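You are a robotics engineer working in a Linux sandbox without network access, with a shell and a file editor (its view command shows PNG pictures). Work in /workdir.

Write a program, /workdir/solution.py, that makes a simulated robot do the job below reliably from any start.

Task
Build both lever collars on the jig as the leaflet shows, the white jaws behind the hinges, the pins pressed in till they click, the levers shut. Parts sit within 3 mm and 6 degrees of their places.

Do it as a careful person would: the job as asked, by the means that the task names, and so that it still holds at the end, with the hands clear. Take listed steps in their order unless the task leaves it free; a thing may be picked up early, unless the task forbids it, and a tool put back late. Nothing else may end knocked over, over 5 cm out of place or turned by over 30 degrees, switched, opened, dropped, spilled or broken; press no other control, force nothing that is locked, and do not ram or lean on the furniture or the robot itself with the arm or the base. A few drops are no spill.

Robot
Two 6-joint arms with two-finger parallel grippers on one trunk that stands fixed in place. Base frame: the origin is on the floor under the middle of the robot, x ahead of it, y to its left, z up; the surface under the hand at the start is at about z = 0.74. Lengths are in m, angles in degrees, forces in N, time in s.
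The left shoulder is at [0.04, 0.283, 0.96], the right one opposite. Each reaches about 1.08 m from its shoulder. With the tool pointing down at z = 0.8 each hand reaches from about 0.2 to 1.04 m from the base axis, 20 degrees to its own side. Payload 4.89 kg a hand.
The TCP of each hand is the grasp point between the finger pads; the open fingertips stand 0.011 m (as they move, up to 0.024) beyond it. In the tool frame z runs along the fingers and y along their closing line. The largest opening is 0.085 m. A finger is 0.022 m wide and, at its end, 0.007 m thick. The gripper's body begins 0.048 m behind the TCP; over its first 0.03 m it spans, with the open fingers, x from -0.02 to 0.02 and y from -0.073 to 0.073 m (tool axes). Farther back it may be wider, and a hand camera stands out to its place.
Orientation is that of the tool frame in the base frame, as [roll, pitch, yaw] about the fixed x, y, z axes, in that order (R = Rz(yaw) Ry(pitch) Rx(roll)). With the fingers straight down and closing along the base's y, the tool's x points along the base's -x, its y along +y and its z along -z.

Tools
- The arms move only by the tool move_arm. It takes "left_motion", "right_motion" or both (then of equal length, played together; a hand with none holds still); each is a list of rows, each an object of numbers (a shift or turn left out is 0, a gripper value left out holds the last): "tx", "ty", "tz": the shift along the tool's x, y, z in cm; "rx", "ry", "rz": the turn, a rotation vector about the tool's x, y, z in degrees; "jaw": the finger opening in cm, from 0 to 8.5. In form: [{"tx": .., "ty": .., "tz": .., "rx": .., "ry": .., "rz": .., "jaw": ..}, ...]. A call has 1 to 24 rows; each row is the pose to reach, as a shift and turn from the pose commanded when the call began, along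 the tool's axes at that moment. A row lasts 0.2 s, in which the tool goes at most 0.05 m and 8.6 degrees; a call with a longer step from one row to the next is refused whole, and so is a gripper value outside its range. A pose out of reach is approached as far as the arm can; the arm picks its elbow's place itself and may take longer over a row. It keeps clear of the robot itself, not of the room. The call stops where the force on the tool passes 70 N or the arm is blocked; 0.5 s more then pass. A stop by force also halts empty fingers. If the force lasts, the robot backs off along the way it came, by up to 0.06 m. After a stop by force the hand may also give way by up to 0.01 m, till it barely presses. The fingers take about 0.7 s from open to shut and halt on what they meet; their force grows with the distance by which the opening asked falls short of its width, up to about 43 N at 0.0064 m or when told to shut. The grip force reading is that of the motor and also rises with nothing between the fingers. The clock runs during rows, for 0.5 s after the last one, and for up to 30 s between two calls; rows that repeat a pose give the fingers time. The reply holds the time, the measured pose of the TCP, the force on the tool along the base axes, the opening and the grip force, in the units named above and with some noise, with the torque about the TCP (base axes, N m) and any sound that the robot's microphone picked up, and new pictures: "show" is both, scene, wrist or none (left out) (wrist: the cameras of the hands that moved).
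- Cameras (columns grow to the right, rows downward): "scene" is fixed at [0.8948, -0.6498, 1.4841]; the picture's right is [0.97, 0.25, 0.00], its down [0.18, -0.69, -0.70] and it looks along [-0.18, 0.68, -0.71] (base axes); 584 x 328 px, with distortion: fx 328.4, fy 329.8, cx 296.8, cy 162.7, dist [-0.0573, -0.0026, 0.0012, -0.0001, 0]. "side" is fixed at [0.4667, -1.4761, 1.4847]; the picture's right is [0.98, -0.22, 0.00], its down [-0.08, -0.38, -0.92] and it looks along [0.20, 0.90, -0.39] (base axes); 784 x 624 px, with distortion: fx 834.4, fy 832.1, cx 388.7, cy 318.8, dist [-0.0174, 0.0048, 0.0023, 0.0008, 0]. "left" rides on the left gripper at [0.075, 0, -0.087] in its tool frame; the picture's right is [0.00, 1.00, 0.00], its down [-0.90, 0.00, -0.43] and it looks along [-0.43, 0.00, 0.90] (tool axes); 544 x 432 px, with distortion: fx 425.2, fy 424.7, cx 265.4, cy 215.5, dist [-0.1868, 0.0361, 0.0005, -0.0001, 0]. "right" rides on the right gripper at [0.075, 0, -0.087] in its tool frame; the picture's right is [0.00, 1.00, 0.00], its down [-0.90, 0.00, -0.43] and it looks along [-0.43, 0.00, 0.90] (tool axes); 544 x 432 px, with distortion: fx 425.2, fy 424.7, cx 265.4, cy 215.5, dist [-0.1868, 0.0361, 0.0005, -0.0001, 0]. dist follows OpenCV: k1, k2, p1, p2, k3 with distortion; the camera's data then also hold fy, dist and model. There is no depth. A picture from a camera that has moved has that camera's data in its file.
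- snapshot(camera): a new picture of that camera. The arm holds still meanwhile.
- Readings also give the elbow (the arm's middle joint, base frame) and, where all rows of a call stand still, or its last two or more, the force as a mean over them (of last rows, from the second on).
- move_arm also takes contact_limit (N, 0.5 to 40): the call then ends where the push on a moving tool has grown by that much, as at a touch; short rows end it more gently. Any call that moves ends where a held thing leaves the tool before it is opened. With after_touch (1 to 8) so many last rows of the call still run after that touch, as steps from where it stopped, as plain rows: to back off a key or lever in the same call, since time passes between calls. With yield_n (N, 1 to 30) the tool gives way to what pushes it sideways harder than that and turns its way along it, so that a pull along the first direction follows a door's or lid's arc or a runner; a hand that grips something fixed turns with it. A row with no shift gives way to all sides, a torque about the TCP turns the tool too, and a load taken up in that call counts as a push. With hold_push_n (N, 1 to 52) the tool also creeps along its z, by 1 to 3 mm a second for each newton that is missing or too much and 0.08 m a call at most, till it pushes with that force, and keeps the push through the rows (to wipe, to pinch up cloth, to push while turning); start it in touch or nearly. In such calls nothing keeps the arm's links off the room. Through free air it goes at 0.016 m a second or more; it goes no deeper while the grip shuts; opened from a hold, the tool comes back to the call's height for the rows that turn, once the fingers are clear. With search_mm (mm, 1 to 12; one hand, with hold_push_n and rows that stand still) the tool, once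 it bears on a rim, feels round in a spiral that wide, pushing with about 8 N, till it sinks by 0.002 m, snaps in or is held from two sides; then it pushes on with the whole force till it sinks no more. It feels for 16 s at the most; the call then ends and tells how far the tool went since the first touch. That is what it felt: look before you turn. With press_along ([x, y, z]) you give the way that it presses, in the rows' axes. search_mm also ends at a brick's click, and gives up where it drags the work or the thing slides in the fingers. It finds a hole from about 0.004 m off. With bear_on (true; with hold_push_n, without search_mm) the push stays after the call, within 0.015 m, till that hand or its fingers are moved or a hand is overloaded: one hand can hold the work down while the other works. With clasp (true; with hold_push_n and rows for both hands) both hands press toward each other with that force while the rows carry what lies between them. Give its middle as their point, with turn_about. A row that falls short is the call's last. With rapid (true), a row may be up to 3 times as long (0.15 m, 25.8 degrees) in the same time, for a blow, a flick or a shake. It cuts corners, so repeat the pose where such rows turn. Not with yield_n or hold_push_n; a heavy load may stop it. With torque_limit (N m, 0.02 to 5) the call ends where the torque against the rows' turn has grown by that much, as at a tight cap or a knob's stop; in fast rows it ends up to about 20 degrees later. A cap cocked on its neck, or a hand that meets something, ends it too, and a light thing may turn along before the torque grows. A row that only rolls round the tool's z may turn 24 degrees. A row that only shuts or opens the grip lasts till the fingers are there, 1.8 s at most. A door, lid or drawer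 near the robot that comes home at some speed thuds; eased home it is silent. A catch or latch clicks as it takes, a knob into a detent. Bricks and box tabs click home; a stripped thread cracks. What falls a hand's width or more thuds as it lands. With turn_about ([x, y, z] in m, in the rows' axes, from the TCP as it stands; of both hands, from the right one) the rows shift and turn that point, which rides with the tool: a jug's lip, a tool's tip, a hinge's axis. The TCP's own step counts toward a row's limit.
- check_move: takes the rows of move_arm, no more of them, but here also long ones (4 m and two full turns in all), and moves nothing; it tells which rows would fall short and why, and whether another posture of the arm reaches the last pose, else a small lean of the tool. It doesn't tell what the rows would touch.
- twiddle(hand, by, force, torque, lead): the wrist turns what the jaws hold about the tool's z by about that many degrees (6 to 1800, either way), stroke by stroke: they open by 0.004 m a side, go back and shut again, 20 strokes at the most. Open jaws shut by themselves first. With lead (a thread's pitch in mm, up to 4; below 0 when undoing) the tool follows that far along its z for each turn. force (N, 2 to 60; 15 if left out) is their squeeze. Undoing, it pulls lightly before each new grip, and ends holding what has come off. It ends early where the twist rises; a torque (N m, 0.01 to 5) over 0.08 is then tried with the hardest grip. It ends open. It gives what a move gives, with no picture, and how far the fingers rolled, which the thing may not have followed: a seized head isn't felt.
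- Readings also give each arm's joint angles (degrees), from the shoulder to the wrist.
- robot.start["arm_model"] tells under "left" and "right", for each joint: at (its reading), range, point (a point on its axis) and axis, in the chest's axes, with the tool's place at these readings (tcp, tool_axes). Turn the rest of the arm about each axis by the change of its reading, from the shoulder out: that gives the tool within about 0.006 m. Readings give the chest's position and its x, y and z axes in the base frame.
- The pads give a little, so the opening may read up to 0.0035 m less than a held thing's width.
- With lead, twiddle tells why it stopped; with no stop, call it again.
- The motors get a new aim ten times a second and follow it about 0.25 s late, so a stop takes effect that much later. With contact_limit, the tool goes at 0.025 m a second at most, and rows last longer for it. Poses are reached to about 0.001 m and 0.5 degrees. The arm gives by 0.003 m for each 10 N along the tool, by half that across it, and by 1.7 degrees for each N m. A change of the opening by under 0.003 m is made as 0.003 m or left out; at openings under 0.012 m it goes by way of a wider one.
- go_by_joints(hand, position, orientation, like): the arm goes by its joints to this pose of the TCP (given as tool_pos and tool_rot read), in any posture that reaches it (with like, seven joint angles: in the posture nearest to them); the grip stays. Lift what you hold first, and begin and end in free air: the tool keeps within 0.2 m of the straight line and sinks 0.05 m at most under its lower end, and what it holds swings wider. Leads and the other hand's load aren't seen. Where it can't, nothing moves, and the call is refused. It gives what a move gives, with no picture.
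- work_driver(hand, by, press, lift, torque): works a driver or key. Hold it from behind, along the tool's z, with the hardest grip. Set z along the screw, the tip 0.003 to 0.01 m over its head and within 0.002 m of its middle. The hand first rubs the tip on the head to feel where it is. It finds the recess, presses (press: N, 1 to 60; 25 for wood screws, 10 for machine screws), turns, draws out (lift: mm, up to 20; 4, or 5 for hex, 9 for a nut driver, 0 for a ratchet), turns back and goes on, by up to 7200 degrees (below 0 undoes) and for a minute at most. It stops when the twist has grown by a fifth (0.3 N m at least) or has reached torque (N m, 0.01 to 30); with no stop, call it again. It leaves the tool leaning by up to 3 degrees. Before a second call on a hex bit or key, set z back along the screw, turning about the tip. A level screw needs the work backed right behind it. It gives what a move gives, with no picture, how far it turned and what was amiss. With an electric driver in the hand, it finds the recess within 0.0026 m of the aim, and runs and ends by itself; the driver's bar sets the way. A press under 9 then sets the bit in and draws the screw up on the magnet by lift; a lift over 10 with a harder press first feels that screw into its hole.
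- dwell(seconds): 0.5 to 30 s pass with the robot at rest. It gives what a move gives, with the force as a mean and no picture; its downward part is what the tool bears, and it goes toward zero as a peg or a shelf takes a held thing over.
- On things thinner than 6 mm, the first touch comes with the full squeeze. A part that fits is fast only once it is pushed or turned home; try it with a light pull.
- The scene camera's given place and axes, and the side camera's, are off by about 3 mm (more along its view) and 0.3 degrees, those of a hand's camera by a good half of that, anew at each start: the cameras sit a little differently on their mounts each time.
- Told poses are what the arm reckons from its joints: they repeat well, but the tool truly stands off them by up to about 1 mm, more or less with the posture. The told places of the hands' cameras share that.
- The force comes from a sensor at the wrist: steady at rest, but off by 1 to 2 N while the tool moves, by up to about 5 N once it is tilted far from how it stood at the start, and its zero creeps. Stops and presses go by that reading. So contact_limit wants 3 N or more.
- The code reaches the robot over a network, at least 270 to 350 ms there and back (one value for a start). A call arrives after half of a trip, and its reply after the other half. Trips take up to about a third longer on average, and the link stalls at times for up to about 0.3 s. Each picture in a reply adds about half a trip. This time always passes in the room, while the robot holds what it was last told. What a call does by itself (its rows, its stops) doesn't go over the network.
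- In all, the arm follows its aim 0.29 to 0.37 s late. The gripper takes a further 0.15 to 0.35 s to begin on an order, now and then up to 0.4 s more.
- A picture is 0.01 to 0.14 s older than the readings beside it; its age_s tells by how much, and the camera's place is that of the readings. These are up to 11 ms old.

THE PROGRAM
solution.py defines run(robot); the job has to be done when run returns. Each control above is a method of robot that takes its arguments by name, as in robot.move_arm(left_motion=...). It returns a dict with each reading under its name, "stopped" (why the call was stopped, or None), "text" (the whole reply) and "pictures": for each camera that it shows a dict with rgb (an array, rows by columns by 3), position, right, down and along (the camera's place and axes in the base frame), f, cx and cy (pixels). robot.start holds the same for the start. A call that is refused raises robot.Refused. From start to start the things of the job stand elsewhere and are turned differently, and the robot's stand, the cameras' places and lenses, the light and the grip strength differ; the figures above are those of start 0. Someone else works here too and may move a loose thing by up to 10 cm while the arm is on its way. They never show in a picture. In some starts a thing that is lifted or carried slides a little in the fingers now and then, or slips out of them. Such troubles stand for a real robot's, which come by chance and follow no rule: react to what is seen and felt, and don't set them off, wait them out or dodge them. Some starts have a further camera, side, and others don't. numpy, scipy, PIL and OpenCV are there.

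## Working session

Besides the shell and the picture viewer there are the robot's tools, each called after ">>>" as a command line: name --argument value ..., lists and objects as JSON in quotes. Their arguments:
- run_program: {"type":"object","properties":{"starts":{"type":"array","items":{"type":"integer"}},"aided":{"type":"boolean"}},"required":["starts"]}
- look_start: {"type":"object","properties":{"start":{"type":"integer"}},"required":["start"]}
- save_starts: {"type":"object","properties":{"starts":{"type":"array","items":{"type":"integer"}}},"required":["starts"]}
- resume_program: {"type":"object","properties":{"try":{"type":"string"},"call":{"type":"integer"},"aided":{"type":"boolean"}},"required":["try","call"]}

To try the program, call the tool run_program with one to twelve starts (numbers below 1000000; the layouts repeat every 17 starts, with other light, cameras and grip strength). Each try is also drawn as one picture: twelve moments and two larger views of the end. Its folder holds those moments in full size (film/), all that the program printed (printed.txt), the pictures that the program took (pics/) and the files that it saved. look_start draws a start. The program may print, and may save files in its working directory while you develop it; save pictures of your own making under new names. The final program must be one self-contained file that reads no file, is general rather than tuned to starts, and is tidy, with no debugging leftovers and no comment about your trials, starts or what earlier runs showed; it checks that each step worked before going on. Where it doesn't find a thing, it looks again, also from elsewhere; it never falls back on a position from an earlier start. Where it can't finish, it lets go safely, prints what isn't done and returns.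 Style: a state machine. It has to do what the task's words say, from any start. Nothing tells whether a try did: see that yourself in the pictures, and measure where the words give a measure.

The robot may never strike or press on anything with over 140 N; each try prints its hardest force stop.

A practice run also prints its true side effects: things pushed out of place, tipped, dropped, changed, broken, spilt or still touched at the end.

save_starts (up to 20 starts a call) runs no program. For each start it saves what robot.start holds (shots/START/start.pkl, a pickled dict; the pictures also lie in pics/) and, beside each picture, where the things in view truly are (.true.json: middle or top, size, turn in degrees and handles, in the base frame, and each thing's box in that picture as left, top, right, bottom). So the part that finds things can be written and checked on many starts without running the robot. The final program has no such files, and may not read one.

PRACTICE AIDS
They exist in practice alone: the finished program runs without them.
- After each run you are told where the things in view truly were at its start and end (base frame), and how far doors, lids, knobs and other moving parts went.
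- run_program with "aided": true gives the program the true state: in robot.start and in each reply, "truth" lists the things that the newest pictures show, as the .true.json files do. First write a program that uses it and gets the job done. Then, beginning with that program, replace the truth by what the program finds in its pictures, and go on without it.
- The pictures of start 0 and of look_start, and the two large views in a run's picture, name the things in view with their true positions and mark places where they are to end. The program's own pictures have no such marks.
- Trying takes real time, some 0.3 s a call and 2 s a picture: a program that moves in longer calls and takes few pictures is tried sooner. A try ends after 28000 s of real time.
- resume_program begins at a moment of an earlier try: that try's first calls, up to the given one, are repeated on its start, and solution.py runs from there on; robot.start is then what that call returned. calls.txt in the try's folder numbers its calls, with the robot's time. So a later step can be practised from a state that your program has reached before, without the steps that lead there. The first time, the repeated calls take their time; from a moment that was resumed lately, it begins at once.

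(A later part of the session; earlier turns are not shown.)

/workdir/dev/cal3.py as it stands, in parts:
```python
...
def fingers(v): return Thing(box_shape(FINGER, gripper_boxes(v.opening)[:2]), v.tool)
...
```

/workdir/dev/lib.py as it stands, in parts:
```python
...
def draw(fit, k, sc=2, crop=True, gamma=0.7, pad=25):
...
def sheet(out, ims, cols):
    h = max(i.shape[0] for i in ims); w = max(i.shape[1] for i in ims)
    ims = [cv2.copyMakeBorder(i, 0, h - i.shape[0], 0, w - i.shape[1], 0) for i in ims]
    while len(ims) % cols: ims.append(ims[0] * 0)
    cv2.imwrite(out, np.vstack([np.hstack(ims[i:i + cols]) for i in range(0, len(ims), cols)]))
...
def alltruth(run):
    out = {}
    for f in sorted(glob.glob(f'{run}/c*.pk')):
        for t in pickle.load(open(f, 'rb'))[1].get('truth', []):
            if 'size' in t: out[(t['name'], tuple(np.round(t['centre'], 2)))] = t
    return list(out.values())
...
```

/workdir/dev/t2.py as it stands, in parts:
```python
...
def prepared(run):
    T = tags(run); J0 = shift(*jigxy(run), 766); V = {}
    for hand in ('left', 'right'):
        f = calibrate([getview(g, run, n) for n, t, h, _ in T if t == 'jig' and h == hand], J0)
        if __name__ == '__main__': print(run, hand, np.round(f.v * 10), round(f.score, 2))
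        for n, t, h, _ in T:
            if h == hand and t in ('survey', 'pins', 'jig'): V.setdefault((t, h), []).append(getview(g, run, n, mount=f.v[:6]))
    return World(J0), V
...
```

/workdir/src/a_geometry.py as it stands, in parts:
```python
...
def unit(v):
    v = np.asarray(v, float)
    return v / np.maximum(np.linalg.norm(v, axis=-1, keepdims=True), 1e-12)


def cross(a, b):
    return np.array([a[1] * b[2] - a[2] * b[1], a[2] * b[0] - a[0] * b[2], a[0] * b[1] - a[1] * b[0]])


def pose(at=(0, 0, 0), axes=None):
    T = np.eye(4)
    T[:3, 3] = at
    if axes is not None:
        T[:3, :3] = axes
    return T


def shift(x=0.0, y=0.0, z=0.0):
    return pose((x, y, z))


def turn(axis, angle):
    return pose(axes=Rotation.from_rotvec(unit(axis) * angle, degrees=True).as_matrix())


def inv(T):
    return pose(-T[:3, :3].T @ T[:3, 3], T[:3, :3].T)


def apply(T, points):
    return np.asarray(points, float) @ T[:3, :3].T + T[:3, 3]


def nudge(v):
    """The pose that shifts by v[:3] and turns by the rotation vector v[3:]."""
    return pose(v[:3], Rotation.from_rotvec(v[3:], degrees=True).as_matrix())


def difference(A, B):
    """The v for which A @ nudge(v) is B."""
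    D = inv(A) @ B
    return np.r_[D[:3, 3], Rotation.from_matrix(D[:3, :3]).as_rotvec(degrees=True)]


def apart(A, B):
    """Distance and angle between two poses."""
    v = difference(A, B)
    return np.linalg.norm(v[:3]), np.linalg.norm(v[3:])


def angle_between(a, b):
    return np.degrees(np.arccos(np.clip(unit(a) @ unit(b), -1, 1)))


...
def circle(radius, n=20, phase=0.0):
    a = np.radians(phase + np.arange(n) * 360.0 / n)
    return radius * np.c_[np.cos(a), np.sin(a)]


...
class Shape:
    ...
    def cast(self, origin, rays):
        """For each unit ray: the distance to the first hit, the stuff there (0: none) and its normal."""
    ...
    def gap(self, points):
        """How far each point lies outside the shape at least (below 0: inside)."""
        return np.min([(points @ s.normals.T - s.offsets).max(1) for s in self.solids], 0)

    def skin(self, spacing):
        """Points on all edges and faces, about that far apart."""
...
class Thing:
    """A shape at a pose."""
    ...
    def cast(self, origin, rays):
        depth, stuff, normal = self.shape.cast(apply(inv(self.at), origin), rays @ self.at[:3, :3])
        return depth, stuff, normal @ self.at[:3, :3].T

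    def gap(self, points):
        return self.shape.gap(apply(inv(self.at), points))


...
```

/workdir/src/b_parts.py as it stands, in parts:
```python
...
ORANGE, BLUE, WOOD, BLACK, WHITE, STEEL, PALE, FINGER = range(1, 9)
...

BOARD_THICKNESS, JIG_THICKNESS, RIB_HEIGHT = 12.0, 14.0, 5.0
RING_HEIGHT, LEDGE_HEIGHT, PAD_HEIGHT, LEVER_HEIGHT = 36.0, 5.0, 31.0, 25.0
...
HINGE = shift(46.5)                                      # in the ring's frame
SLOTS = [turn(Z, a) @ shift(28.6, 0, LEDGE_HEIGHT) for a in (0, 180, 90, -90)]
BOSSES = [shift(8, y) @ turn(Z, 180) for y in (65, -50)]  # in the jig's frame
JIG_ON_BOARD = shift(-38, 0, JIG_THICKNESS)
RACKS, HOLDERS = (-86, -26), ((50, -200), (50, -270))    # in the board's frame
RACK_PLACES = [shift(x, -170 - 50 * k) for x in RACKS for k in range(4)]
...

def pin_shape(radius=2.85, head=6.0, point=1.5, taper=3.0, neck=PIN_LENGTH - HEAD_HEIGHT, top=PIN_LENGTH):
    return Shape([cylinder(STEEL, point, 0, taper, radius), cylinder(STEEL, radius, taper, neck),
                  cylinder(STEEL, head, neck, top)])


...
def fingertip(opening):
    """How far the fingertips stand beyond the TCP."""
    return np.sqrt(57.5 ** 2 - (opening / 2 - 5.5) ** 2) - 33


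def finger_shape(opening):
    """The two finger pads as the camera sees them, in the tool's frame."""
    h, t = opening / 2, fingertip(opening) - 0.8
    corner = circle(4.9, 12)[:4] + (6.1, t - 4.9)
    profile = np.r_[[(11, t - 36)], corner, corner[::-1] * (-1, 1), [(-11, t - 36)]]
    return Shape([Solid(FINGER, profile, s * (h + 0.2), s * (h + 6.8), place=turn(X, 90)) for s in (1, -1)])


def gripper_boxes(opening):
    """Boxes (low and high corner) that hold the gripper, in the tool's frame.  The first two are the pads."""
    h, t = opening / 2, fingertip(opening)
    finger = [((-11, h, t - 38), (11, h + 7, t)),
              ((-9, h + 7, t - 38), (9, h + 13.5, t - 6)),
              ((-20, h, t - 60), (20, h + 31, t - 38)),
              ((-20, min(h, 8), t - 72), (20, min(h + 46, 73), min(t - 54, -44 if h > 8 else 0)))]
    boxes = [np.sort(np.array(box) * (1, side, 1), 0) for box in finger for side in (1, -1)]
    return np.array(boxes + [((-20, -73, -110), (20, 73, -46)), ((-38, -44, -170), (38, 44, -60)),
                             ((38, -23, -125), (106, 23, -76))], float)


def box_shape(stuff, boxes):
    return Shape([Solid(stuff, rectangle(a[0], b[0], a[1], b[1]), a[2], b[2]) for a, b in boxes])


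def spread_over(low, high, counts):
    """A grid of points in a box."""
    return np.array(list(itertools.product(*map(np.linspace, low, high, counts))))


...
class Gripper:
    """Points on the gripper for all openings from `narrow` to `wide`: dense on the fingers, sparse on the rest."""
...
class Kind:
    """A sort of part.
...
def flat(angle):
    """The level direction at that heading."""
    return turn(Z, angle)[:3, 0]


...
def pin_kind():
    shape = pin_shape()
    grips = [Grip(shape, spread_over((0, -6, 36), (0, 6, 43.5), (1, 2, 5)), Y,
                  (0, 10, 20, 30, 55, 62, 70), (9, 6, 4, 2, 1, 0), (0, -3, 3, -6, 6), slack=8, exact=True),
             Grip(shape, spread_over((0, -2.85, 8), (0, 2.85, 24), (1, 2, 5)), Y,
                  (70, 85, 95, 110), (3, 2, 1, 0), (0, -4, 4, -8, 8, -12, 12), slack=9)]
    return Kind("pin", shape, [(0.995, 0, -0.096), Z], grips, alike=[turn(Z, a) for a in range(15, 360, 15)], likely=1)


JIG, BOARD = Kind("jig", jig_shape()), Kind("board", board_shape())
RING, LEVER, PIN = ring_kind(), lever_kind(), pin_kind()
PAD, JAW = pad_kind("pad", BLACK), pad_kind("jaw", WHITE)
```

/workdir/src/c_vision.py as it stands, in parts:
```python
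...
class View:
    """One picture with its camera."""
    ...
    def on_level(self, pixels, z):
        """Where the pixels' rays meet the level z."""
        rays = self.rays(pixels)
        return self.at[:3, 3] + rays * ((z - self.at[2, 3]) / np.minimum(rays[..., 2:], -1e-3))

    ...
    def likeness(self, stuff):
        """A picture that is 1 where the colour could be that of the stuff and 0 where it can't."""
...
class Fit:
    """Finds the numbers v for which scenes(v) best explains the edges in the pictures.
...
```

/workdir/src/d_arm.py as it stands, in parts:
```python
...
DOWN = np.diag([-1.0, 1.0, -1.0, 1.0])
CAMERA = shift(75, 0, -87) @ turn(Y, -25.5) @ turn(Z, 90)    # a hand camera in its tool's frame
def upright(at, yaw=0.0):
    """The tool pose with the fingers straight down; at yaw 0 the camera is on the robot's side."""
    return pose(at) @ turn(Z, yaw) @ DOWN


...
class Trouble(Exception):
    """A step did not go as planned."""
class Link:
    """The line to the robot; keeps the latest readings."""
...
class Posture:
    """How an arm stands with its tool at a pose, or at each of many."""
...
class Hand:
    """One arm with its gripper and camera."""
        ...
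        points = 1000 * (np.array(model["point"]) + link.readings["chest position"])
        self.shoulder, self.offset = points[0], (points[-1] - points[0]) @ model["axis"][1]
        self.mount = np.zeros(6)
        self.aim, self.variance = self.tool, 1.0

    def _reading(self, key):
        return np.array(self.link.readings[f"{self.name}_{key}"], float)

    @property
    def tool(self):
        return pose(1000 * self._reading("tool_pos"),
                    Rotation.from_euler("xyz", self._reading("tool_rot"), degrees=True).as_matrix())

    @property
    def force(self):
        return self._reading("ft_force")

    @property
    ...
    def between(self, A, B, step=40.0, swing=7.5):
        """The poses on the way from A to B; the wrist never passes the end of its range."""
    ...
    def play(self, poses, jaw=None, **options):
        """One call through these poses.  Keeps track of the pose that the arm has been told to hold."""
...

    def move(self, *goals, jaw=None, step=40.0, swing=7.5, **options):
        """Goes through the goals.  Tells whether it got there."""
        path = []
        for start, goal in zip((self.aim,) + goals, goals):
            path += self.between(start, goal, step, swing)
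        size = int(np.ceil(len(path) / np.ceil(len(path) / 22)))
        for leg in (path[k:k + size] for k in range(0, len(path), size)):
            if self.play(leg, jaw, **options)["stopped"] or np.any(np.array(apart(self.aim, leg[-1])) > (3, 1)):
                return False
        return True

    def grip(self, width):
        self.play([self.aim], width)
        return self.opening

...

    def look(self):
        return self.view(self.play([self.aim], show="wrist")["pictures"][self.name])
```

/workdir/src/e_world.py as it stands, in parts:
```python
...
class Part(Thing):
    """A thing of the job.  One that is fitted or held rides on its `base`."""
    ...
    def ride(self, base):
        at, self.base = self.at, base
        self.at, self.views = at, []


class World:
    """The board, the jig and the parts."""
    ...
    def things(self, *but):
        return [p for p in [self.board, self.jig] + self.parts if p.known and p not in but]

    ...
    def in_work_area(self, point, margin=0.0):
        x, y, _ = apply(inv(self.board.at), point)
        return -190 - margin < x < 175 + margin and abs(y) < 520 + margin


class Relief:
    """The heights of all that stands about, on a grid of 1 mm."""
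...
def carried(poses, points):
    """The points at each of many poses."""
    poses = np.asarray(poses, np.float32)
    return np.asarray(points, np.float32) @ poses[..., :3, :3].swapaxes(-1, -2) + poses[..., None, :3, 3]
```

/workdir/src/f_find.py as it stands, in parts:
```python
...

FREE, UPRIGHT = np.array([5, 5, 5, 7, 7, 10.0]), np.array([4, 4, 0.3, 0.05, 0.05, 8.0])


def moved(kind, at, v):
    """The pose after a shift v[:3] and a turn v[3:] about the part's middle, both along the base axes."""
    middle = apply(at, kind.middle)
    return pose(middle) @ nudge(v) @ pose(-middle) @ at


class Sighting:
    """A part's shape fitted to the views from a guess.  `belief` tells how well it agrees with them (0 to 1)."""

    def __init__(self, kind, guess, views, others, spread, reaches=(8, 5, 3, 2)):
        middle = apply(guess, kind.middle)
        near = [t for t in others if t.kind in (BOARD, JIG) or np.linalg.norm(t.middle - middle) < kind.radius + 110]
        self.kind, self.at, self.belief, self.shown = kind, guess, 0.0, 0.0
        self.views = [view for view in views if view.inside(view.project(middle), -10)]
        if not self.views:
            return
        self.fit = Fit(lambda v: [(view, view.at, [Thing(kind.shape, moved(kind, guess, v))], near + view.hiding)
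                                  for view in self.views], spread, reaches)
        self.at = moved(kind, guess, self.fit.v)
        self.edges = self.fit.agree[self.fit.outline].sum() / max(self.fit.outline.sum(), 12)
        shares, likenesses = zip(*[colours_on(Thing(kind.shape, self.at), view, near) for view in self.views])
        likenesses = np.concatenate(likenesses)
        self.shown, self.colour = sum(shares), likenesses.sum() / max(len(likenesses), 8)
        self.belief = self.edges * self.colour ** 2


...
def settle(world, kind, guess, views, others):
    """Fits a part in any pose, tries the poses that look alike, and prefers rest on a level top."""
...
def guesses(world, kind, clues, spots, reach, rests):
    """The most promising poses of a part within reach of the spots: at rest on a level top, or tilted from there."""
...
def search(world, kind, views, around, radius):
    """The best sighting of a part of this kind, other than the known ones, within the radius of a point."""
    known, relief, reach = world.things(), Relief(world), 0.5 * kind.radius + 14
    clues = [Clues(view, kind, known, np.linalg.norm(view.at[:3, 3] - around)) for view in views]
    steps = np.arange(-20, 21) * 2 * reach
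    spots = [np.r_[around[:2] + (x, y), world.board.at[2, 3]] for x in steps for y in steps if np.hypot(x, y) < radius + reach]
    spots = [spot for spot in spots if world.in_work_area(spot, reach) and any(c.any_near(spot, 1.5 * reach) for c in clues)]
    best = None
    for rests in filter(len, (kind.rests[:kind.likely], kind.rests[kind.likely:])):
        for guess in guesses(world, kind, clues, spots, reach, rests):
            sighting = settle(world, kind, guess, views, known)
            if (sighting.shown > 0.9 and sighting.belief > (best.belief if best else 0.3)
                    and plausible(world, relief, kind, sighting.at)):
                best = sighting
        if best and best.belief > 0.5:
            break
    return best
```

View /workdir/v/a.png

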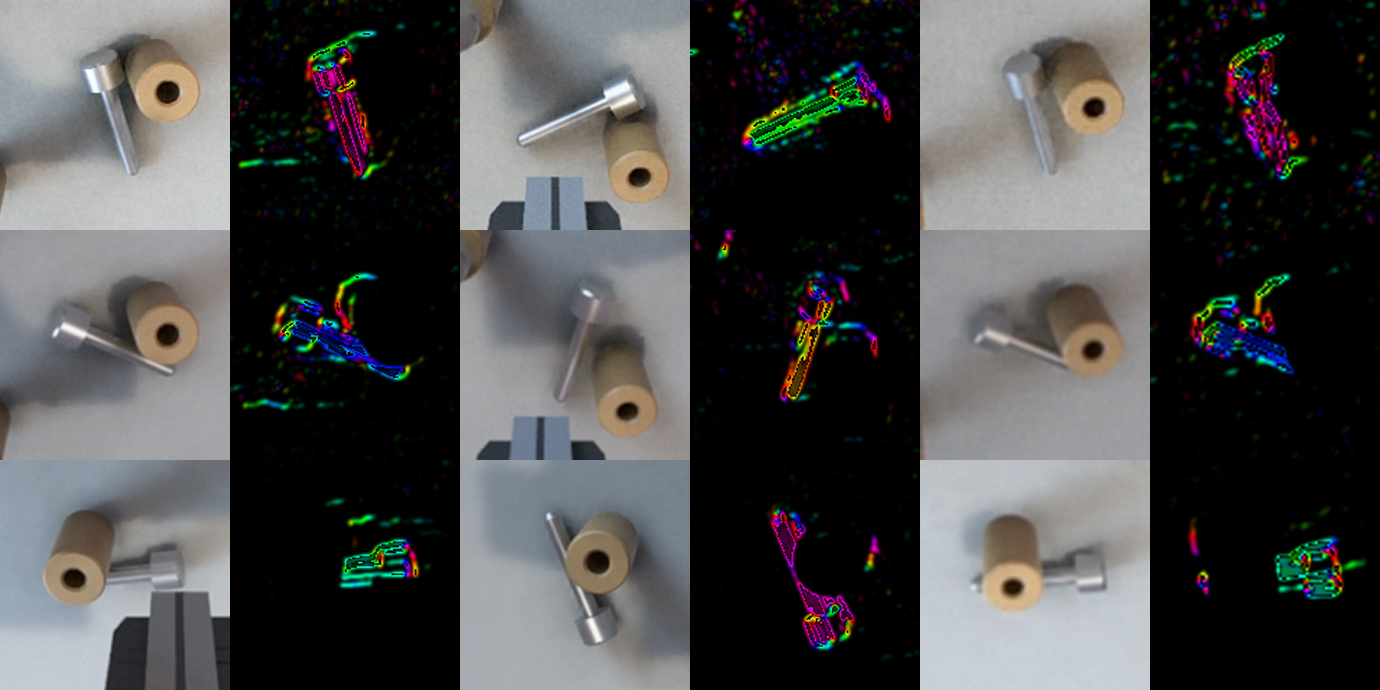

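```bash
cd /workdir && cat > dev/t6.py <<'EOF'
import sys; sys.path.insert(0,'dev')
from t2 import *
np.set_printoptions(precision=2)
ims = []
for run in ('runs/011_start7', 'runs/012_start21', 'runs/012_start27', 'runs/012_start28', 'runs/012_start33'):
    W, V = prepared(run); TR = alltruth(run); vs = V['pins', 'right']
    t = [t for t in TR if t['name'] == 'hinge pin' and t['tilt'] > 50][0]; c = np.array(t['centre']) * 1000
    s = search(W, PIN, vs, c, 5)
    ims += [draw(s.fit, k, 3, pad=8) for k in range(2)]
    d0 = np.array([2.85, 6, 1.5, 3, 35.5, 44])
    f = Fit(lambda x: [(v, v.at, [Thing(pin_shape(*(d0 + x[6:])), moved(PIN, s.at, x[:6]))], W.things() + v.hiding) for v in vs], [1, 1, 1, 1, 1, 2, .5, .5, 1, 2, 1, 1], (3, 2, 2))
    print(round(s.belief, 2), f.v[:6], d0 + f.v[6:], round(f.agree[f.outline].mean(), 2))
sheet('v/a.png', ims[:8], 4)
EOF
python dev/t6.py
```

```text
0.43 [-0.14 -0.18  1.73 -0.1   0.02 -0.91] [ 2.33  5.7   1.37  2.55 34.76 44.13] 0.71
0.56 [-0.46 -0.22  0.71 -0.12  0.25 -0.01] [ 2.74  6.15  1.05  2.1  35.3  44.13] 0.63
0.39 [ 0.04 -0.24  0.21 -0.25  0.14 -0.03] [ 2.66  5.72  1.5   3.   34.68 44.62] 0.32
0.61 [-0.21  0.11  1.61  0.11 -0.26 -0.31] [ 2.48  5.96  2.05  3.36 35.34 43.48] 0.86
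0.59 [ 0.4   0.27 -1.36 -0.22 -0.32  0.95] [ 2.49  5.67  1.77  0.95 36.12 43.7 ] 0.78
```

View /workdir/v/a.png

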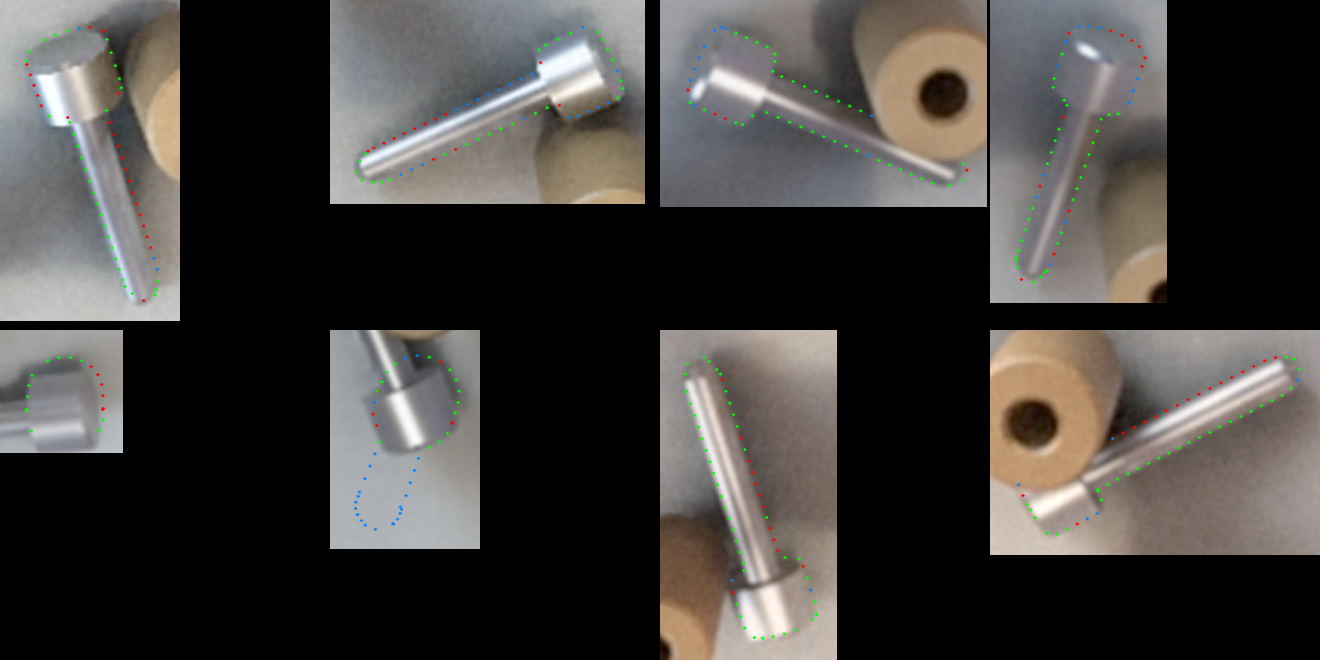

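```bash
cd /workdir && python - <<'EOF'
s = open('src/b_parts.py').read()
s = s.replace("def pin_shape(radius=2.85, head=6.0, point=1.5, taper=3.0,", "def pin_shape(radius=2.55, head=5.9, point=1.4, taper=2.0,")
s = s.replace("spread_over((0, -2.85, 8), (0, 2.85, 24), (1, 2, 5))", "spread_over((0, -2.6, 8), (0, 2.6, 24), (1, 2, 5))")
s = s.replace('''    return Kind("pin", shape, [(0.995, 0, -0.096), Z], grips, alike=[turn(Z, a) for a in range(15, 360, 15)], likely=1)''',
'''    return Kind("pin", shape, [(0.995, 0, -0.1), Z], grips, alike=[turn(Z, a) for a in range(15, 360, 15)], likely=1)''')
open('src/b_parts.py', 'w').write(s)
s = open('src/f_find.py').read()
s = s.replace('''    for rests in filter(len, (kind.rests[:kind.likely], kind.rests[kind.likely:])):
        for guess in guesses(world, kind, clues, spots, reach, rests):
            sighting = settle(world, kind, guess, views, known)
            if (sighting.shown > 0.9 and sighting.belief > (best.belief if best else 0.3)
''', '''    for rests, enough in ((kind.rests[:kind.likely], 0.3), (kind.rests[kind.likely:], 0.55)):
        for guess in guesses(world, kind, clues, spots, reach, rests):
            sighting = settle(world, kind, guess, views, known)
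            if (sighting.shown > 0.7 and sighting.belief > max(enough, best.belief if best else 0)
''')
s = s.replace('''def moved(kind, at, v):
    """The pose after a shift v[:3] and a turn v[3:] about the part's middle, both along the base axes."""
    middle = apply(at, kind.middle)
    return pose(middle) @ nudge(v) @ pose(-middle) @ at
''', '''def moved(kind, at, v, axes=None):
    """The pose after a shift v[:3] and a turn v[3:] about the part's middle, along these axes or the base's."""
    frame = pose(apply(at, kind.middle), axes)
    return frame @ nudge(v) @ inv(frame) @ at
''')
s = s.replace("spread, reaches=(8, 5, 3, 2)):\n        middle", "spread, reaches=(8, 5, 3, 2), axes=None):\n        middle")
s = s.replace("moved(kind, guess, v))], near", "moved(kind, guess, v, axes))], near").replace("moved(kind, guess, self.fit.v)", "moved(kind, guess, self.fit.v, axes)")
s = s.replace("FREE, UPRIGHT = np.array([5, 5, 5, 7, 7, 10.0]), np.array([4, 4, 0.3, 0.05, 0.05, 8.0])",
"""# How far a part may be from a guess: shifts and turns along the base axes.
FREE, UPRIGHT = (5, 5, 5, 7, 7, 10), (4, 4, 0.3, 0.05, 0.05, 8)""")
s += '''

def jig_guesses(view):
    """Poses of the jig that blue patches in a view suggest."""
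    count, labels, stats, _ = cv2.connectedComponentsWithStats((view.likeness(BLUE) > 0.5).astype(np.uint8))
    for k in np.flatnonzero(stats[1:, cv2.CC_STAT_AREA] > 250) + 1:
        points = view.on_level(np.argwhere(labels == k)[:, ::-1], TABLE + BOARD_THICKNESS + JIG_THICKNESS)
        centre, (width, length), angle = cv2.minAreaRect(points[:, :2].astype(np.float32))
        if 40 < min(width, length) < 160 and max(width, length) < 290 and 400 < centre[0] < 1050 and abs(centre[1]) < 600:
            yaw = (angle + 90 * (width > length) + 90) % 180 - 90
            yield shift(*centre, points[0, 2]) @ turn(Z, yaw)


def sight_jig(views, others=()):
    """The best sighting of the jig in these views, if any."""
    sightings = [Sighting(JIG, guess, [view], others, (15, 15, 0.3, 0.05, 0.05, 8), (14, 9, 5, 3))
                 for view in views for guess in jig_guesses(view)]
    return max(sightings, key=lambda s: s.belief * s.shown, default=None)


def calibrate(views, jig, others):
    """How a hand's camera truly sits and where the jig is, from views of the jig between the open fingers."""
    opening = np.mean([view.opening for view in views])
    h, t = opening / 2, fingertip(opening)
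    links = [((-11, h + 7, t - 40), (13, h + 20, t - 11)), ((-20, h - 3, t - 60), (20, h + 31, t - 36))]
    pads, links = finger_shape(opening), box_shape(FINGER, mirrored(links))

    def jig_at(v):
        return jig @ nudge(np.r_[v[6:9], 0, 0, v[9]])

    def scenes(v):
        return [scene for view in views for camera in [view.at @ nudge(v[:6])] for scene in (
            (view, camera, [Thing(JIG.shape, jig_at(v))], others + view.hiding),
            (view, camera, [Thing(pads, view.tool)], [Thing(links, view.tool)]))]

    fit = Fit(scenes, (1.8, 1.8, 3, 0.2, 0.2, 0.2, 5, 5, 2, 2), (12, 8, 5, 3, 2))
    return fit.v[:6], jig_at(fit.v), fit.score
'''
open('src/f_find.py', 'w').write(s)
s = open('src/b_parts.py').read()
s = s.replace("BOARD_THICKNESS, JIG_THICKNESS, RIB_HEIGHT = 12.0, 14.0, 5.0", "TABLE, BOARD_THICKNESS, JIG_THICKNESS, RIB_HEIGHT = 740.0, 12.0, 14.0, 5.0")
s = s.replace('''    boxes = [np.sort(np.array(box) * (1, side, 1), 0) for box in finger for side in (1, -1)]
    return np.array(boxes + [((-20, -73, -110), (20, 73, -46)), ((-38, -44, -170), (38, 44, -60)),
                             ((38, -23, -125), (106, 23, -76))], float)
''', '''    return np.array(mirrored(finger) + [((-20, -73, -110), (20, 73, -46)), ((-38, -44, -170), (38, 44, -60)),
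                                        ((38, -23, -125), (106, 23, -76))], float)


def mirrored(boxes):
    """The boxes of one finger, each followed by that of the other."""
    return [np.sort(np.array(box) * (1, side, 1), 0) for box in boxes for side in (1, -1)]
''')
open('src/b_parts.py', 'w').write(s)
s = open('src/d_arm.py').read()
s = s.replace('''    @property
    def force(self):''', '''    at = tool    # what a held part rides on

    @property
    def force(self):''')
a = s.index("    def move(self"); b = s.index("    def grip(")
s = s[:a] + '''    def move(self, *goals, jaw=None, step=40.0, swing=7.5, **options):
        """Goes through the goals.  Tells why it was stopped, if it was."""
        path = []
        for start, goal in zip((self.aim,) + goals, goals):
            path += self.between(start, goal, step, swing)
        for leg in np.array_split(path, np.ceil(len(path) / 22)):
            stopped = self.play(leg, jaw, **options)["stopped"]
            if stopped:
                return stopped
        return None

''' + s[b:]
s = s.replace('''    def look(self):
        return self.view(self.play([self.aim], show="wrist")["pictures"][self.name])''', '''    def look(self, jaw=None):
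        return self.view(self.play([self.aim], jaw, show="wrist")["pictures"][self.name])''')
open('src/d_arm.py', 'w').write(s)
EOF
cat > src/g_plan.py <<'EOF'


# ----------------------------------------------------------------------------
# Planning: which hand takes a part how, and from where to look.
# ----------------------------------------------------------------------------

OPEN_GRIPPER, SHUT_GRIPPER = Gripper(85, 85), Gripper(0, 0)
REGRASP = 7.0    # the cost of setting a part down and taking it anew


def effort(hand, tools, gripper, relief):
    """A cost for each of these tool poses: low if easy and clear, infinite if out of reach or in collision."""
    lean = np.degrees(np.arccos(np.clip(-tools[:, 2, 2], -1, 1)))
    cost = np.where((lean < 76) & (np.abs(tools[:, 2, 1]) < 0.42), (lean / 28) ** 2, np.inf)
    rows = np.flatnonzero(np.isfinite(cost))
    posture = Posture(hand, tools[rows])
    cost[rows] += np.maximum(posture.strain, Posture(hand, shift(z=55) @ tools[rows]).strain)
    cost[rows[relief.rise(posture.joints, 60) > -62]] = np.inf
    for points, margins in ((gripper.fingers, ((0, 0.6, np.inf), (2, 0.6, 2.0), (5, 2.0, 0.7))),
                            (gripper.body, ((7, 3.0, np.inf), (7, 12.0, 1.0)))):
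        rows = np.flatnonzero(np.isfinite(cost))
        for chunk in np.array_split(rows, len(rows) // 1500 + 1):
            placed = carried(tools[chunk], points)
            for sideways, above, penalty in margins:
                cost[chunk[relief.rise(placed, sideways) > -above]] += penalty
    return cost


def easiest(hands, tools, gripper, relief, extra=0.0):
    """The hand that takes one of these poses most easily, and which one.  `tools` may be paths of poses."""
    tools = np.asarray(tools).reshape(len(tools), -1, 4, 4)
    costs = np.array([np.max([effort(hand, T, gripper, relief) for T in tools.swapaxes(0, 1)], 0) + extra + hand.parked
                      + np.abs(Posture(hand, tools[:, 0]).roll - Posture(hand, hand.aim).roll) / 200 for hand in hands])
    h, k = np.unravel_index(costs.argmin(), costs.shape)
    if not np.isfinite(costs[h, k]):
        raise Trouble("no hand can get there")
    return hands[h], k


def vantage(hands, world, points, distance, earlier=()):
    """A hand and its pose for a clear look at these points, from another side than the earlier views."""
    target, tools, extra = points.mean(0), [], []
    for yaw, tilt in itertools.product(range(-180, 180, 20), (0, -15, 15, 30)):
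        tool = turn(Z, yaw) @ turn(Y, -tilt) @ DOWN
        camera = tool @ CAMERA
        sight = camera[:3, :3] @ unit((0, -0.08, 1))
        eye = target - distance * sight
        others = [t for t in world.things() if t.gap(points).min() > -1] if len(points) > 1 else []
        hidden = cast(others, eye, unit(points - eye))[0] < np.linalg.norm(points - eye, axis=1) - 3
        seen = sum(np.exp(-(angle_between(sight, target - view.at[:3, 3]) / 35) ** 2) for view in earlier)
        tools.append(pose(eye - camera[:3, 3]) @ tool)
        extra.append(6 * hidden.mean() + 4 * seen)
    hand, k = easiest(hands, tools, OPEN_GRIPPER, Relief(world), np.array(extra))
    return hand, tools[k]


def free_spots(world, relief, kind, near):
    """A few places on the board with room for a part, spread out and near these points."""
    x, y = 130 - 0.7 * kind.radius, 350 - kind.radius
    grid = apply(world.board.at, spread_over((-x, -y, 0), (x, y, 0), (13, 41, 1)))
    cramped = sum(relief.rise(grid[:, None], int(kind.radius) + room) > 1 for room in (4, 18, 32))
    costs = np.where(cramped == 3, np.inf, cramped) + sum(np.linalg.norm(grid - point, axis=1) for point in near) / 200
    spots = []
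    for k in np.argsort(costs):
        if np.isfinite(costs[k]) and len(spots) < 5 and all(np.linalg.norm(grid[k] - s) > 70 for s, _ in spots):
            spots.append((grid[k], costs[k]))
    return spots


class Leg:
    """The cheapest next move of a part toward its seat: there, or to a place where it is taken anew.

    `stations` are the poses of the part, near its seat, at which the gripper must be clear.  `spin` turns
    the part onto itself at the start, `goal_spin` at the goal; `via` is None if the move ends at the seat.
    """

    def __init__(self, world, hands, part, stations, relay=False, whim=0.0):
        self.part, self.kind, self.relief = part, part.kind, Relief(world, part)
        self.ways = [(hand, grip) for hand in hands for grip in part.kind.grips]
        columns = [(hand, grip, tool) for hand, grip in self.ways for tool in grip.tools]
        grasp = np.concatenate([grip.costs + 0.5 * hand.parked for hand, grip in self.ways])
        grasp += whim * np.random.default_rng().random(len(grasp))
        exact = np.array([grip.exact for _, grip, _ in columns])
        start, spins = self.efforts([part.at], exact | relay)
        goal, goal_spins = self.efforts(stations, exact & (np.isfinite(start) | relay))
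        onward, vias = goal, [None] * len(goal)
        if relay:
            onward, vias = self.relays(world, grasp, goal, stations[0])
        k = np.argmin(start + grasp + onward)
        self.cost, self.via = (start + grasp + onward)[k], vias[k]
        self.hand, self.grip, self.tool = columns[k]
        self.spin, self.goal_spin = part.kind.alike[spins[k]], part.kind.alike[goal_spins[k]]

    def efforts(self, poses, wanted):
        """For each wanted grasp: the effort to hold the part at all these poses, and the best turn onto itself."""
        alike = np.array(self.kind.alike)
        costs, first = np.full((len(alike), len(wanted)), np.inf), 0
        for hand, grip in self.ways:
            rows = np.flatnonzero(wanted[first:first + len(grip.tools)])
            tools = (alike[:, None] @ grip.tools[rows]).reshape(-1, 4, 4)
            worst = np.max([effort(hand, at @ tools, grip.gripper, self.relief) for at in poses], 0)
            costs[:, first + rows] = worst.reshape(len(alike), -1)
            first += len(grip.tools)
        return costs.min(0), costs.argmin(0)

    def relays(self, world, grasp, goal, seat):
        """For each grasp: the least cost from taking the part so to its seat, with up to two stops, and the first stop."""
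        stops, fares = [], []
        for spot, cost in free_spots(world, self.relief, self.kind, (self.part.middle, seat[:3, 3])):
            for rest, yaw in itertools.product(self.kind.rests[:self.kind.likely], range(0, 360, 30)):
                stops.append(pose(spot) @ turn(Z, yaw) @ rest)
                fares.append(REGRASP + cost)
        if not stops:
            return goal, [None] * len(goal)
        there, spins = map(np.array, zip(*[self.efforts([at], np.isfinite(grasp)) for at in stops]))
        onward = goal
        for _ in range(2):
            through = there + (np.array(fares) + (there + grasp + onward).min(1))[:, None]
            onward = np.minimum(goal, through.min(0))
        return onward, [None if goal[k] <= through[m, k] else stops[m] @ self.kind.alike[spins[m, k]]
                        for k, m in enumerate(through.argmin(0))]
EOF
cat > src/h_job.py <<'EOF'


# ----------------------------------------------------------------------------
# The job, as a state machine.
# ----------------------------------------------------------------------------

LEVER_OPEN = turn(Z, -12)                        # how a lever stands until it is pinned
LEVER_BESIDE = shift(0.5, 19.5) @ turn(Z, -38)   # on the rib, before it slides between the lugs
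# Heights over the seat: where a part enters, where it is surely in, where it is let go; and a step of search.
ENTRIES = {RING: (5, 2.7, -2, 1.4), PAD: (31, 25, 17, 0.7), JAW: (31, 25, 17, 0.7), PIN: (35, 25, 17, 1.3)}
SEARCH_PATTERN = np.r_[[(0, 0), (0, 0)], circle(1, 4), circle(1.7, 6, 45)]
TRIES_PER_STEP = 10


def note(*words):
    print(*words)


class Step:
    """One item of the leaflet: a part of some kind goes to its seat on the jig or on the ring of an earlier step."""

    def __init__(self, name, kind, local, on, shut=None):
        self.name, self.kind, self.local, self.on, self.shut = name, kind, local, on, shut
        self.part, self.done, self.failures = None, False, 0

    @property
    def base(self):
        return self.on.part if isinstance(self.on, Step) else self.on

    @property
    def seat(self):
        return self.base.at @ self.local

    def error(self, at):
        """Shift and turn from the seat to a part's pose."""
        return min((difference(self.seat, at @ spin) for spin in self.kind.alike), key=lambda v: np.abs(v[3:]).sum())

    def engaged(self, part):
        """Whether the part is in its seat already, so that it can only be set right there."""
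        v = self.error(part.at)
        reach = {RING: 3, LEVER: 17}.get(self.kind, 0)
        return np.hypot(*v[:2]) < reach and abs(v[2]) < 2.5 and np.hypot(*v[3:5]) < 6 and -60 < v[5] < 15

    def stations(self, part):
        if self.kind is LEVER:
            return [self.seat @ LEVER_OPEN] + [self.seat @ LEVER_BESIDE] * (not self.engaged(part))
        return [self.seat @ shift(z=max(ENTRIES[self.kind][2], 0))]


def leaflet(jig):
    rings = [Step(f"ring {k + 1}", RING, boss, jig) for k, boss in enumerate(BOSSES)]
    jaws = [Step(f"jaw in {ring.name}", JAW, SLOTS[0], ring) for ring in rings]
    pads = [Step(f"pad {k} in {ring.name}", PAD, SLOTS[k], ring) for ring in rings for k in (1, 2, 3)]
    levers = [Step(f"lever of {ring.name}", LEVER, HINGE @ shift(z=LEDGE_HEIGHT), ring) for ring in rings]
    pins = [Step(f"pin of {ring.name}", PIN, HINGE @ shift(z=1), ring) for ring in rings]
    shuts = [Step(f"shutting the {lever.name}", LEVER, lever.local, lever.on, shut=lever) for lever in levers]
    return rings + jaws + pads + levers + pins + shuts


class Job:
    """Each state is a method that returns the next one."""

    def __init__(self, robot):
        self.link = Link(robot)
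        self.hands = self.left, self.right = Hand(self.link, "left"), Hand(self.link, "right")
        self.world = self.step = self.leg = self.held = None
        self.hand, self.steps, self.troubles, self.inspections = self.right, [], 0, 0

    def run(self):
        state = self.find_jig
        while state:
            try:
                state = state()
            except (Trouble, self.link.robot.Refused) as trouble:
                note("trouble:", trouble)
                self.troubles += 1
                if self.step:
                    self.step.failures += 1
                state = self.recover if self.troubles < 80 and state != self.finish else None
        undone = [step.name for step in self.steps if not step.done]
        print("not done: " + ", ".join(undone or ["the whole job"]) if undone or not self.steps else "both collars are built")

    # -- moving and looking ---------------------------------------------------

    def go(self, *goals, **options):
        stopped = self.hand.move(*goals, **options)
        if stopped:
            raise Trouble(stopped)

    def feel(self, goal, limit=4.0, step=2.0):
        """Goes slowly toward a goal.  Tells whether a touch ended the move."""
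        stopped = self.hand.move(goal, step=step, swing=2.5, contact_limit=limit)
        self.check_hold()
        return bool(stopped)

    def check_hold(self):
        if self.held and self.hand.opening < self.leg.grip.width - 4:
            raise Trouble(f"the {self.held.kind.name} has left the fingers")

    def tool_for(self, at):
        """The tool's pose with the held part at this pose."""
        return at @ inv(self.held.local)

    def clear_level(self, tools, jaw=None):
        """The lowest height of the tool at which it passes over everything with these poses."""
        gripper = Gripper(*sorted((self.hand.opening, self.hand.opening if jaw is None else jaw)))
        points = np.r_[gripper.fingers, gripper.body]
        if self.held:
            points = np.r_[points, apply(self.held.local, self.held.kind.skin[::3])]
        relief, tools = Relief(self.world, self.held), np.array(tools)
        rise = np.maximum(relief.rise(carried(tools, points), 10) + (14 if self.held else 9),
                          relief.rise(Posture(self.hand, tools).joints, 60) + 65)
        return (tools[:, 2, 3] + rise).max()

    def travel(self, goal, jaw=None):
        """Rises as far as needed, crosses over, and comes down to the goal."""
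        hand = self.hand
        level = self.clear_level([hand.aim] + hand.between(hand.aim, goal, 10, 4), jaw) if self.world else 950
        if level > hand.aim[2, 3] + 1:
            self.go(raised(hand.aim, level), step=25)
        for _ in range(3):
            self.go(raised(goal, level), jaw=jaw, step=30 if self.held else 45)
            self.check_hold()
            if apart(hand.aim, raised(goal, level))[0] < 1.5:
                break
        if level > goal[2, 3] + 0.5:
            self.go(goal, step=15)
        hand.parked = False
        if np.any(np.array(apart(hand.aim, goal)) > (3, 1.5)):
            raise Trouble("the arm fell short")

    def park(self):
        if not self.hand.parked:
            self.travel(upright((520, 420 * self.hand.side, 1020)), 85)
            self.hand.parked = True

    def use(self, hand):
        """Only one hand is over the work at a time."""
        if hand is not self.hand:
            self.park()
            self.hand = hand

    def views_of(self, points, distance, count, hands=None, earlier=()):
        """Looks at these points from several sides, all with one hand."""
        views = []
        for _ in range(count):
            hand, tool = vantage(hands or self.hands, self.world, np.reshape(points, (-1, 3)), distance, [*earlier, *views])
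            self.use(hand)
            self.travel(tool, 85)
            views.append(hand.look())
            hands = [hand]
        return views

    def look_from_above(self, height=45):
        """Rises from where the tool is, opens the fingers and looks."""
        aim = self.hand.aim
        self.go(raised(aim, max(aim[2, 3] + height, self.clear_level([aim], 85))), step=15)
        return self.hand.look(85)

    def sight(self, part, views, spread, guess=None, **options):
        return Sighting(part.kind, part.at if guess is None else guess, views, self.world.things(part), spread, **options)

    def refresh_base(self, views):
        """Measures anew where the jig and the step's ring stand."""
        jig, base = self.world.jig, self.step.base
        for part in dict.fromkeys((jig, base)):
            sighting = self.sight(part, views, (2, 2, 0.4, 0.05, 0.05, 0.5 if part is jig else 4), reaches=(12, 7, 4, 2.5, 2))
            if sighting.belief > 0.3:
                part.at = sighting.at
            elif part is base:
                jig.known = False
                raise Trouble(f"the {part.kind.name} is not where it was")

    def refresh_held(self, view):
        """Measures where the held part sits in the fingers; it may have slid down."""
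        part, closing = self.held, self.hand.tool[:3, 1]
        level = unit(cross(closing, Z))
        turned = np.linalg.norm(cross(self.hand.tool[2, :3], self.picked_at[2, :3]))
        spread = (0.5 + 2 * turned, 0.3, 2, 0.5, 2, 2.5 if part.kind is LEVER else 0.7)
        tries = [self.sight(part, [view], spread, shift(z=-slide) @ part.at, reaches=(6, 3, 2), axes=np.c_[level, cross(Z, level), Z])
                 for slide in (0, 3.5, 7, 10.5)]
        best = max(tries, key=lambda s: s.belief - 0.008 * apart(s.at, part.at)[0])
        if best.belief > 0.25:
            part.at = best.at

    def let_go(self):
        part, self.held = self.held, None
        part.ride(None)
        self.hand.grip(self.leg.grip.opening)

    # -- states: getting to know the work place -------------------------------

    def find_jig(self):
        """Looks for the jig in the first pictures, and then from above, sweeping the table if need be."""
        for hand in self.hands:
            self.hand = hand
            self.park()
        first = sight_jig([View(picture) for picture in self.link.robot.start["pictures"].values()])
        places = [(x, y) for x in (720, 860) for y in (-100, 150, -350, 400)]
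        for x, y in ([first.at[:2, 3]] if first else []) + places:
            self.use(self.left if y > 100 else self.right)
            self.travel(upright((min(x - 110, 700), y, 1030)), 85)
            jig = sight_jig([self.hand.look()])
            if jig and jig.belief > 0.35 and jig.shown > 0.6:
                self.world = World(jig.at)
                self.steps = leaflet(self.world.jig)
                return self.survey
        return self.finish

    def survey(self):
        """Calibrates both hand cameras on the jig, and looks over both ends of the board."""
        world, views = self.world, {}
        for hand in (self.right, self.left):
            hand.mount = np.zeros(6)
            near = self.views_of(apply(world.jig.at, (0, 25 * hand.side, 0)), 210, 3, [hand])
            hand.mount, world.jig.at, score = calibrate(near, world.jig.at, [])
            if score < 0.45:
                raise Trouble("the jig can't be measured")
            places = [(0, -245)] if hand is self.right else [(0, 210), (0, 370)]
            views[hand] = [view for x, y in places for view in self.views_of(apply(world.board.at, (x, y, 0)), 320, 2, [hand])]
        world.board.at = world.jig.at @ inv(JIG_ON_BOARD)
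        board = self.sight(world.board, views[self.right] + views[self.left], (5, 5, 0.2, 0.02, 0.02, 2))
        world.board.at = board.at
        world.parts = []
        for place in RACK_PLACES:
            self.add([PAD, JAW], world.board.at @ place, views[self.right], (1.5, 4, 0.3, 0.05, 0.05, 2))
        for x, y in HOLDERS:
            self.add([PIN], world.board.at @ shift(x, y), views[self.right], (1, 1, 0.3, 0.05, 0.05, 0.05))
        for kind, count, home in ((RING, 2, (0, 290)), (LEVER, 2, (0, 290)), (JAW, 2, (-56, -245)), (PAD, 6, (-56, -245)),
                                  (PIN, 2, (50, -235))):
            for _ in range(count - sum(part.kind is kind for part in world.parts)):
                part = Part(kind, world.board.at @ shift(*home), known=False)
                world.parts.append(part)
                sighting = search(world, kind, views[self.left], part.middle, 250) if home[1] > 0 else None
                if sighting:
                    part.at, part.known = sighting.at, sighting.belief > 0.5 and sighting.at[2, 2] > 0.999
                    part.glimpsed = True
        return self.locate

    def add(self, kinds, at, views, spread):
        """Takes note of the part that stands at this place of a rack or holder, if one does."""
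        best = max((Sighting(kind, at, views, self.world.things(), spread, (5, 3, 2)) for kind in kinds), key=lambda s: s.belief)
        if best.belief > 0.2:
            self.world.parts.append(Part(best.kind, best.at))

    def locate(self):
        """Finds the jig and every part whose place isn't known."""
        world = self.world
        if not world.jig.known:
            jig = sight_jig(self.views_of(world.jig.at[:3, 3], 380, 2), [p for p in world.parts if p.known and not p.base])
            if not jig or jig.belief < 0.2:
                raise Trouble("the jig can't be seen")
            world.jig.at, world.jig.known = jig.at, True
        for part in list(world.parts):
            if not part.known and not self.hunt(part):
                note(f"a {part.kind.name} can't be found")
                world.parts.remove(part)
        return self.choose

    def hunt(self, part):
        """Looks for a part ever farther from where it was, and makes sure of it from close by."""
        world, kind, last = self.world, part.kind, part.middle * (1, 1, 0) + (0, 0, self.world.board.at[2, 3])
        far = 340 if kind in (RING, LEVER) else 270
        around = [last + 170 * flat(angle) for angle in range(90, 450, 60)]
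        board = sorted(apply(world.board.at, spread_over((-80, -400, 0), (80, 400, 0), (2, 5, 1))),
                       key=lambda p: np.linalg.norm(p - last))
        if part.glimpsed and self.examine(part):
            return True
        earlier = []
        for centre in [last, last] + [p for p in around + board if world.in_work_area(p)]:
            try:
                views = self.views_of(centre, far, 2, earlier=earlier[-2:])
            except Trouble:
                continue
            earlier += views
            sighting = search(world, kind, views, centre, 0.5 * far)
            if sighting:
                part.at = sighting.at
                if self.examine(part):
                    return True
        return False

    def examine(self, part):
        part.glimpsed = False
        points = apply(part.at, part.kind.skin[::len(part.kind.skin) // 25])
        views = self.views_of(points, 150 + part.kind.radius, 3)
        sighting = search(self.world, part.kind, views, part.middle, 25)
        if sighting:
            part.at, part.known = sighting.at, True
        return part.known

    # -- states: fitting one part ---------------------------------------------

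    def choose(self):
        """Takes the next step of the leaflet that can be done."""
        def possible(step):
            needed = [s for s in (step.on, step.shut) if isinstance(s, Step)]
            return (not step.done and step.failures < TRIES_PER_STEP and all(s.done for s in needed)
                    and (step.shut or step.part or self.loose(step.kind)))

        self.step = step = next(filter(possible, self.steps), None)
        if not step:
            return self.inspect
        note("step:", step.name)
        if step.shut:
            return self.shut
        return self.check_again if step.part else self.plan

    def loose(self, kind):
        return [p for p in self.world.parts if p.kind is kind and not any(step.part is p for step in self.steps)]

    def plan(self):
        step = self.step
        parts = [step.part] if step.part else self.loose(step.kind)
        parts = [p for p in parts if step.engaged(p)] or parts
        whim = 0.7 * max(step.failures - 1, 0)
        legs = [Leg(self.world, self.hands, part, step.stations(part), whim=whim) for part in parts]
        self.leg = min(legs, key=lambda leg: leg.cost + np.linalg.norm(leg.part.middle - step.seat[:3, 3]) / 300)
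        if self.leg.cost > REGRASP + 4 and not step.engaged(self.leg.part):
            self.leg = min((Leg(self.world, self.hands, part, step.stations(part), True, whim) for part in parts[:2]),
                           key=lambda leg: leg.cost)
        if not np.isfinite(self.leg.cost):
            self.leg.part.known, self.leg.part.glimpsed = bool(step.part), True
            raise Trouble(f"no way to take the {step.kind.name}")
        return self.approach

    def approach(self):
        """Hovers over the part and measures its place once more."""
        leg, part = self.leg, self.leg.part
        self.use(leg.hand)
        tool = part.at @ leg.spin @ leg.tool
        self.travel(raised(tool, max(tool[2, 3] + 50, self.clear_level([tool], 85))), 85)
        views, spread = [self.hand.look()], (2, 2, 0.3, 0.2, 0.2, 0.05 if part.kind is PIN and part.at[2, 2] > 0.99 else 4)
        sighting = self.sight(part, views, spread, reaches=(10, 6, 3, 2))
        if part.kind in (PAD, JAW):
            turned = self.sight(part, views, spread, sighting.at @ part.kind.rivals[0], reaches=(4, 2))
            sighting = turned if turned.belief > sighting.belief + 0.15 and abs(part.at[2, 2]) > 0.9 else sighting
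        if sighting.belief < 0.25:
            part.known = False
            raise Trouble(f"the {part.kind.name} is not where it was")
        change, part.at = apart(part.at, sighting.at), sighting.at
        return self.pick if change[0] < 4 and change[1] < 10 else self.plan

    def pick(self):
        leg, part, hand = self.leg, self.leg.part, self.hand
        tool = part.at @ leg.spin @ leg.tool
        closing = tool[:3, 1]
        up = unit(Z - closing * closing[2])
        top = np.max(apply(part.at, part.shape.corners) @ up)
        over = max(top - apply(tool, leg.grip.gripper.fingers).dot(up).min() + 4, 8)
        self.go(pose(up * max(hand.aim[2, 3] - tool[2, 3], over)) @ tool, jaw=leg.grip.opening)
        touched = self.feel(pose(up * over) @ tool, 5, 5) or self.feel(tool, 4, 3)
        if touched and apart(hand.tool, tool)[0] < 2.5:
            self.go(shift(z=0.7) @ hand.tool)
        elif touched:
            part.known, part.glimpsed = False, True
            raise Trouble(f"the fingers met something on the way to the {part.kind.name}")
        if abs(hand.grip(0) - leg.grip.width) > 3:
            hand.grip(leg.grip.opening)
            part.known, part.glimpsed = False, True
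            raise Trouble(f"the fingers missed the {part.kind.name}")
        engaged = self.step.engaged(part)
        self.held, self.picked_at = part, hand.tool
        part.at = part.at @ leg.spin
        part.ride(hand)
        squeezed = difference(inv(leg.tool), part.local) * np.abs(np.r_[leg.tool[:3, 1], 0, 0, 0])
        part.local = part.local @ nudge(-squeezed)
        if engaged:
            return self.align
        return self.set_down if leg.via is not None else self.slide_in if part.kind is LEVER else self.insert

    def set_down(self):
        """Stands the part where it can be taken in a better way."""
        part, via = self.held, self.leg.via
        self.travel(self.tool_for(shift(z=14) @ via))
        self.refresh_held(self.hand.look())
        self.go(self.tool_for(shift(z=8) @ via))
        if self.feel(self.tool_for(shift(z=-4) @ via), 3.5, 1.5):
            self.go(shift(z=0.3) @ self.hand.tool)
        self.let_go()
        sighting = self.sight(part, [self.look_from_above()], UPRIGHT, via, reaches=(12, 7, 4, 2))
        part.at, part.known, part.glimpsed = sighting.at, sighting.belief > 0.45, True
        return self.locate

    def insert(self):
        """Lowers a ring, pad, jaw or pin straight into its seat, trying round about if it is blocked."""
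        step, part = self.step, self.held
        mouth, inside, release, pitch = ENTRIES[part.kind]

        def tool_at(height, offset=(0, 0)):
            return self.tool_for(step.seat @ shift(*offset, height) @ self.leg.goal_spin)

        self.travel(tool_at(mouth + 12))
        for attempt, offset in enumerate(pitch * SEARCH_PATTERN):
            if attempt in (0, 1, 6):
                view = self.hand.look()
                self.refresh_base([view])
                self.refresh_held(view)
            self.go(tool_at(mouth + 4, offset), step=8)
            touched = self.feel(tool_at(release, offset), 5)
            height = step.error(part.at)[2]
            if height < inside:
                break
            if touched and abs(height - mouth) < 3:
                part.at = shift(z=mouth - height) @ part.at
            self.go(tool_at(mouth + 4, offset), step=8)
        else:
            raise Trouble(f"the {part.kind.name} doesn't go in")
        if touched and part.kind is RING:
            self.go(shift(z=0.3) @ self.hand.tool)
        self.let_go()
        step.part = part
        return self.check

    def slide_in(self):
        """Stands a lever's barrel on the rib beside the lugs, and slides it in between them."""
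        step, hand = self.step, self.hand
        self.travel(self.tool_for(step.seat @ shift(z=14) @ LEVER_BESIDE @ shift(0, 0, 0)))
        return self.align
EOF
echo
```

```text
(no output)
```

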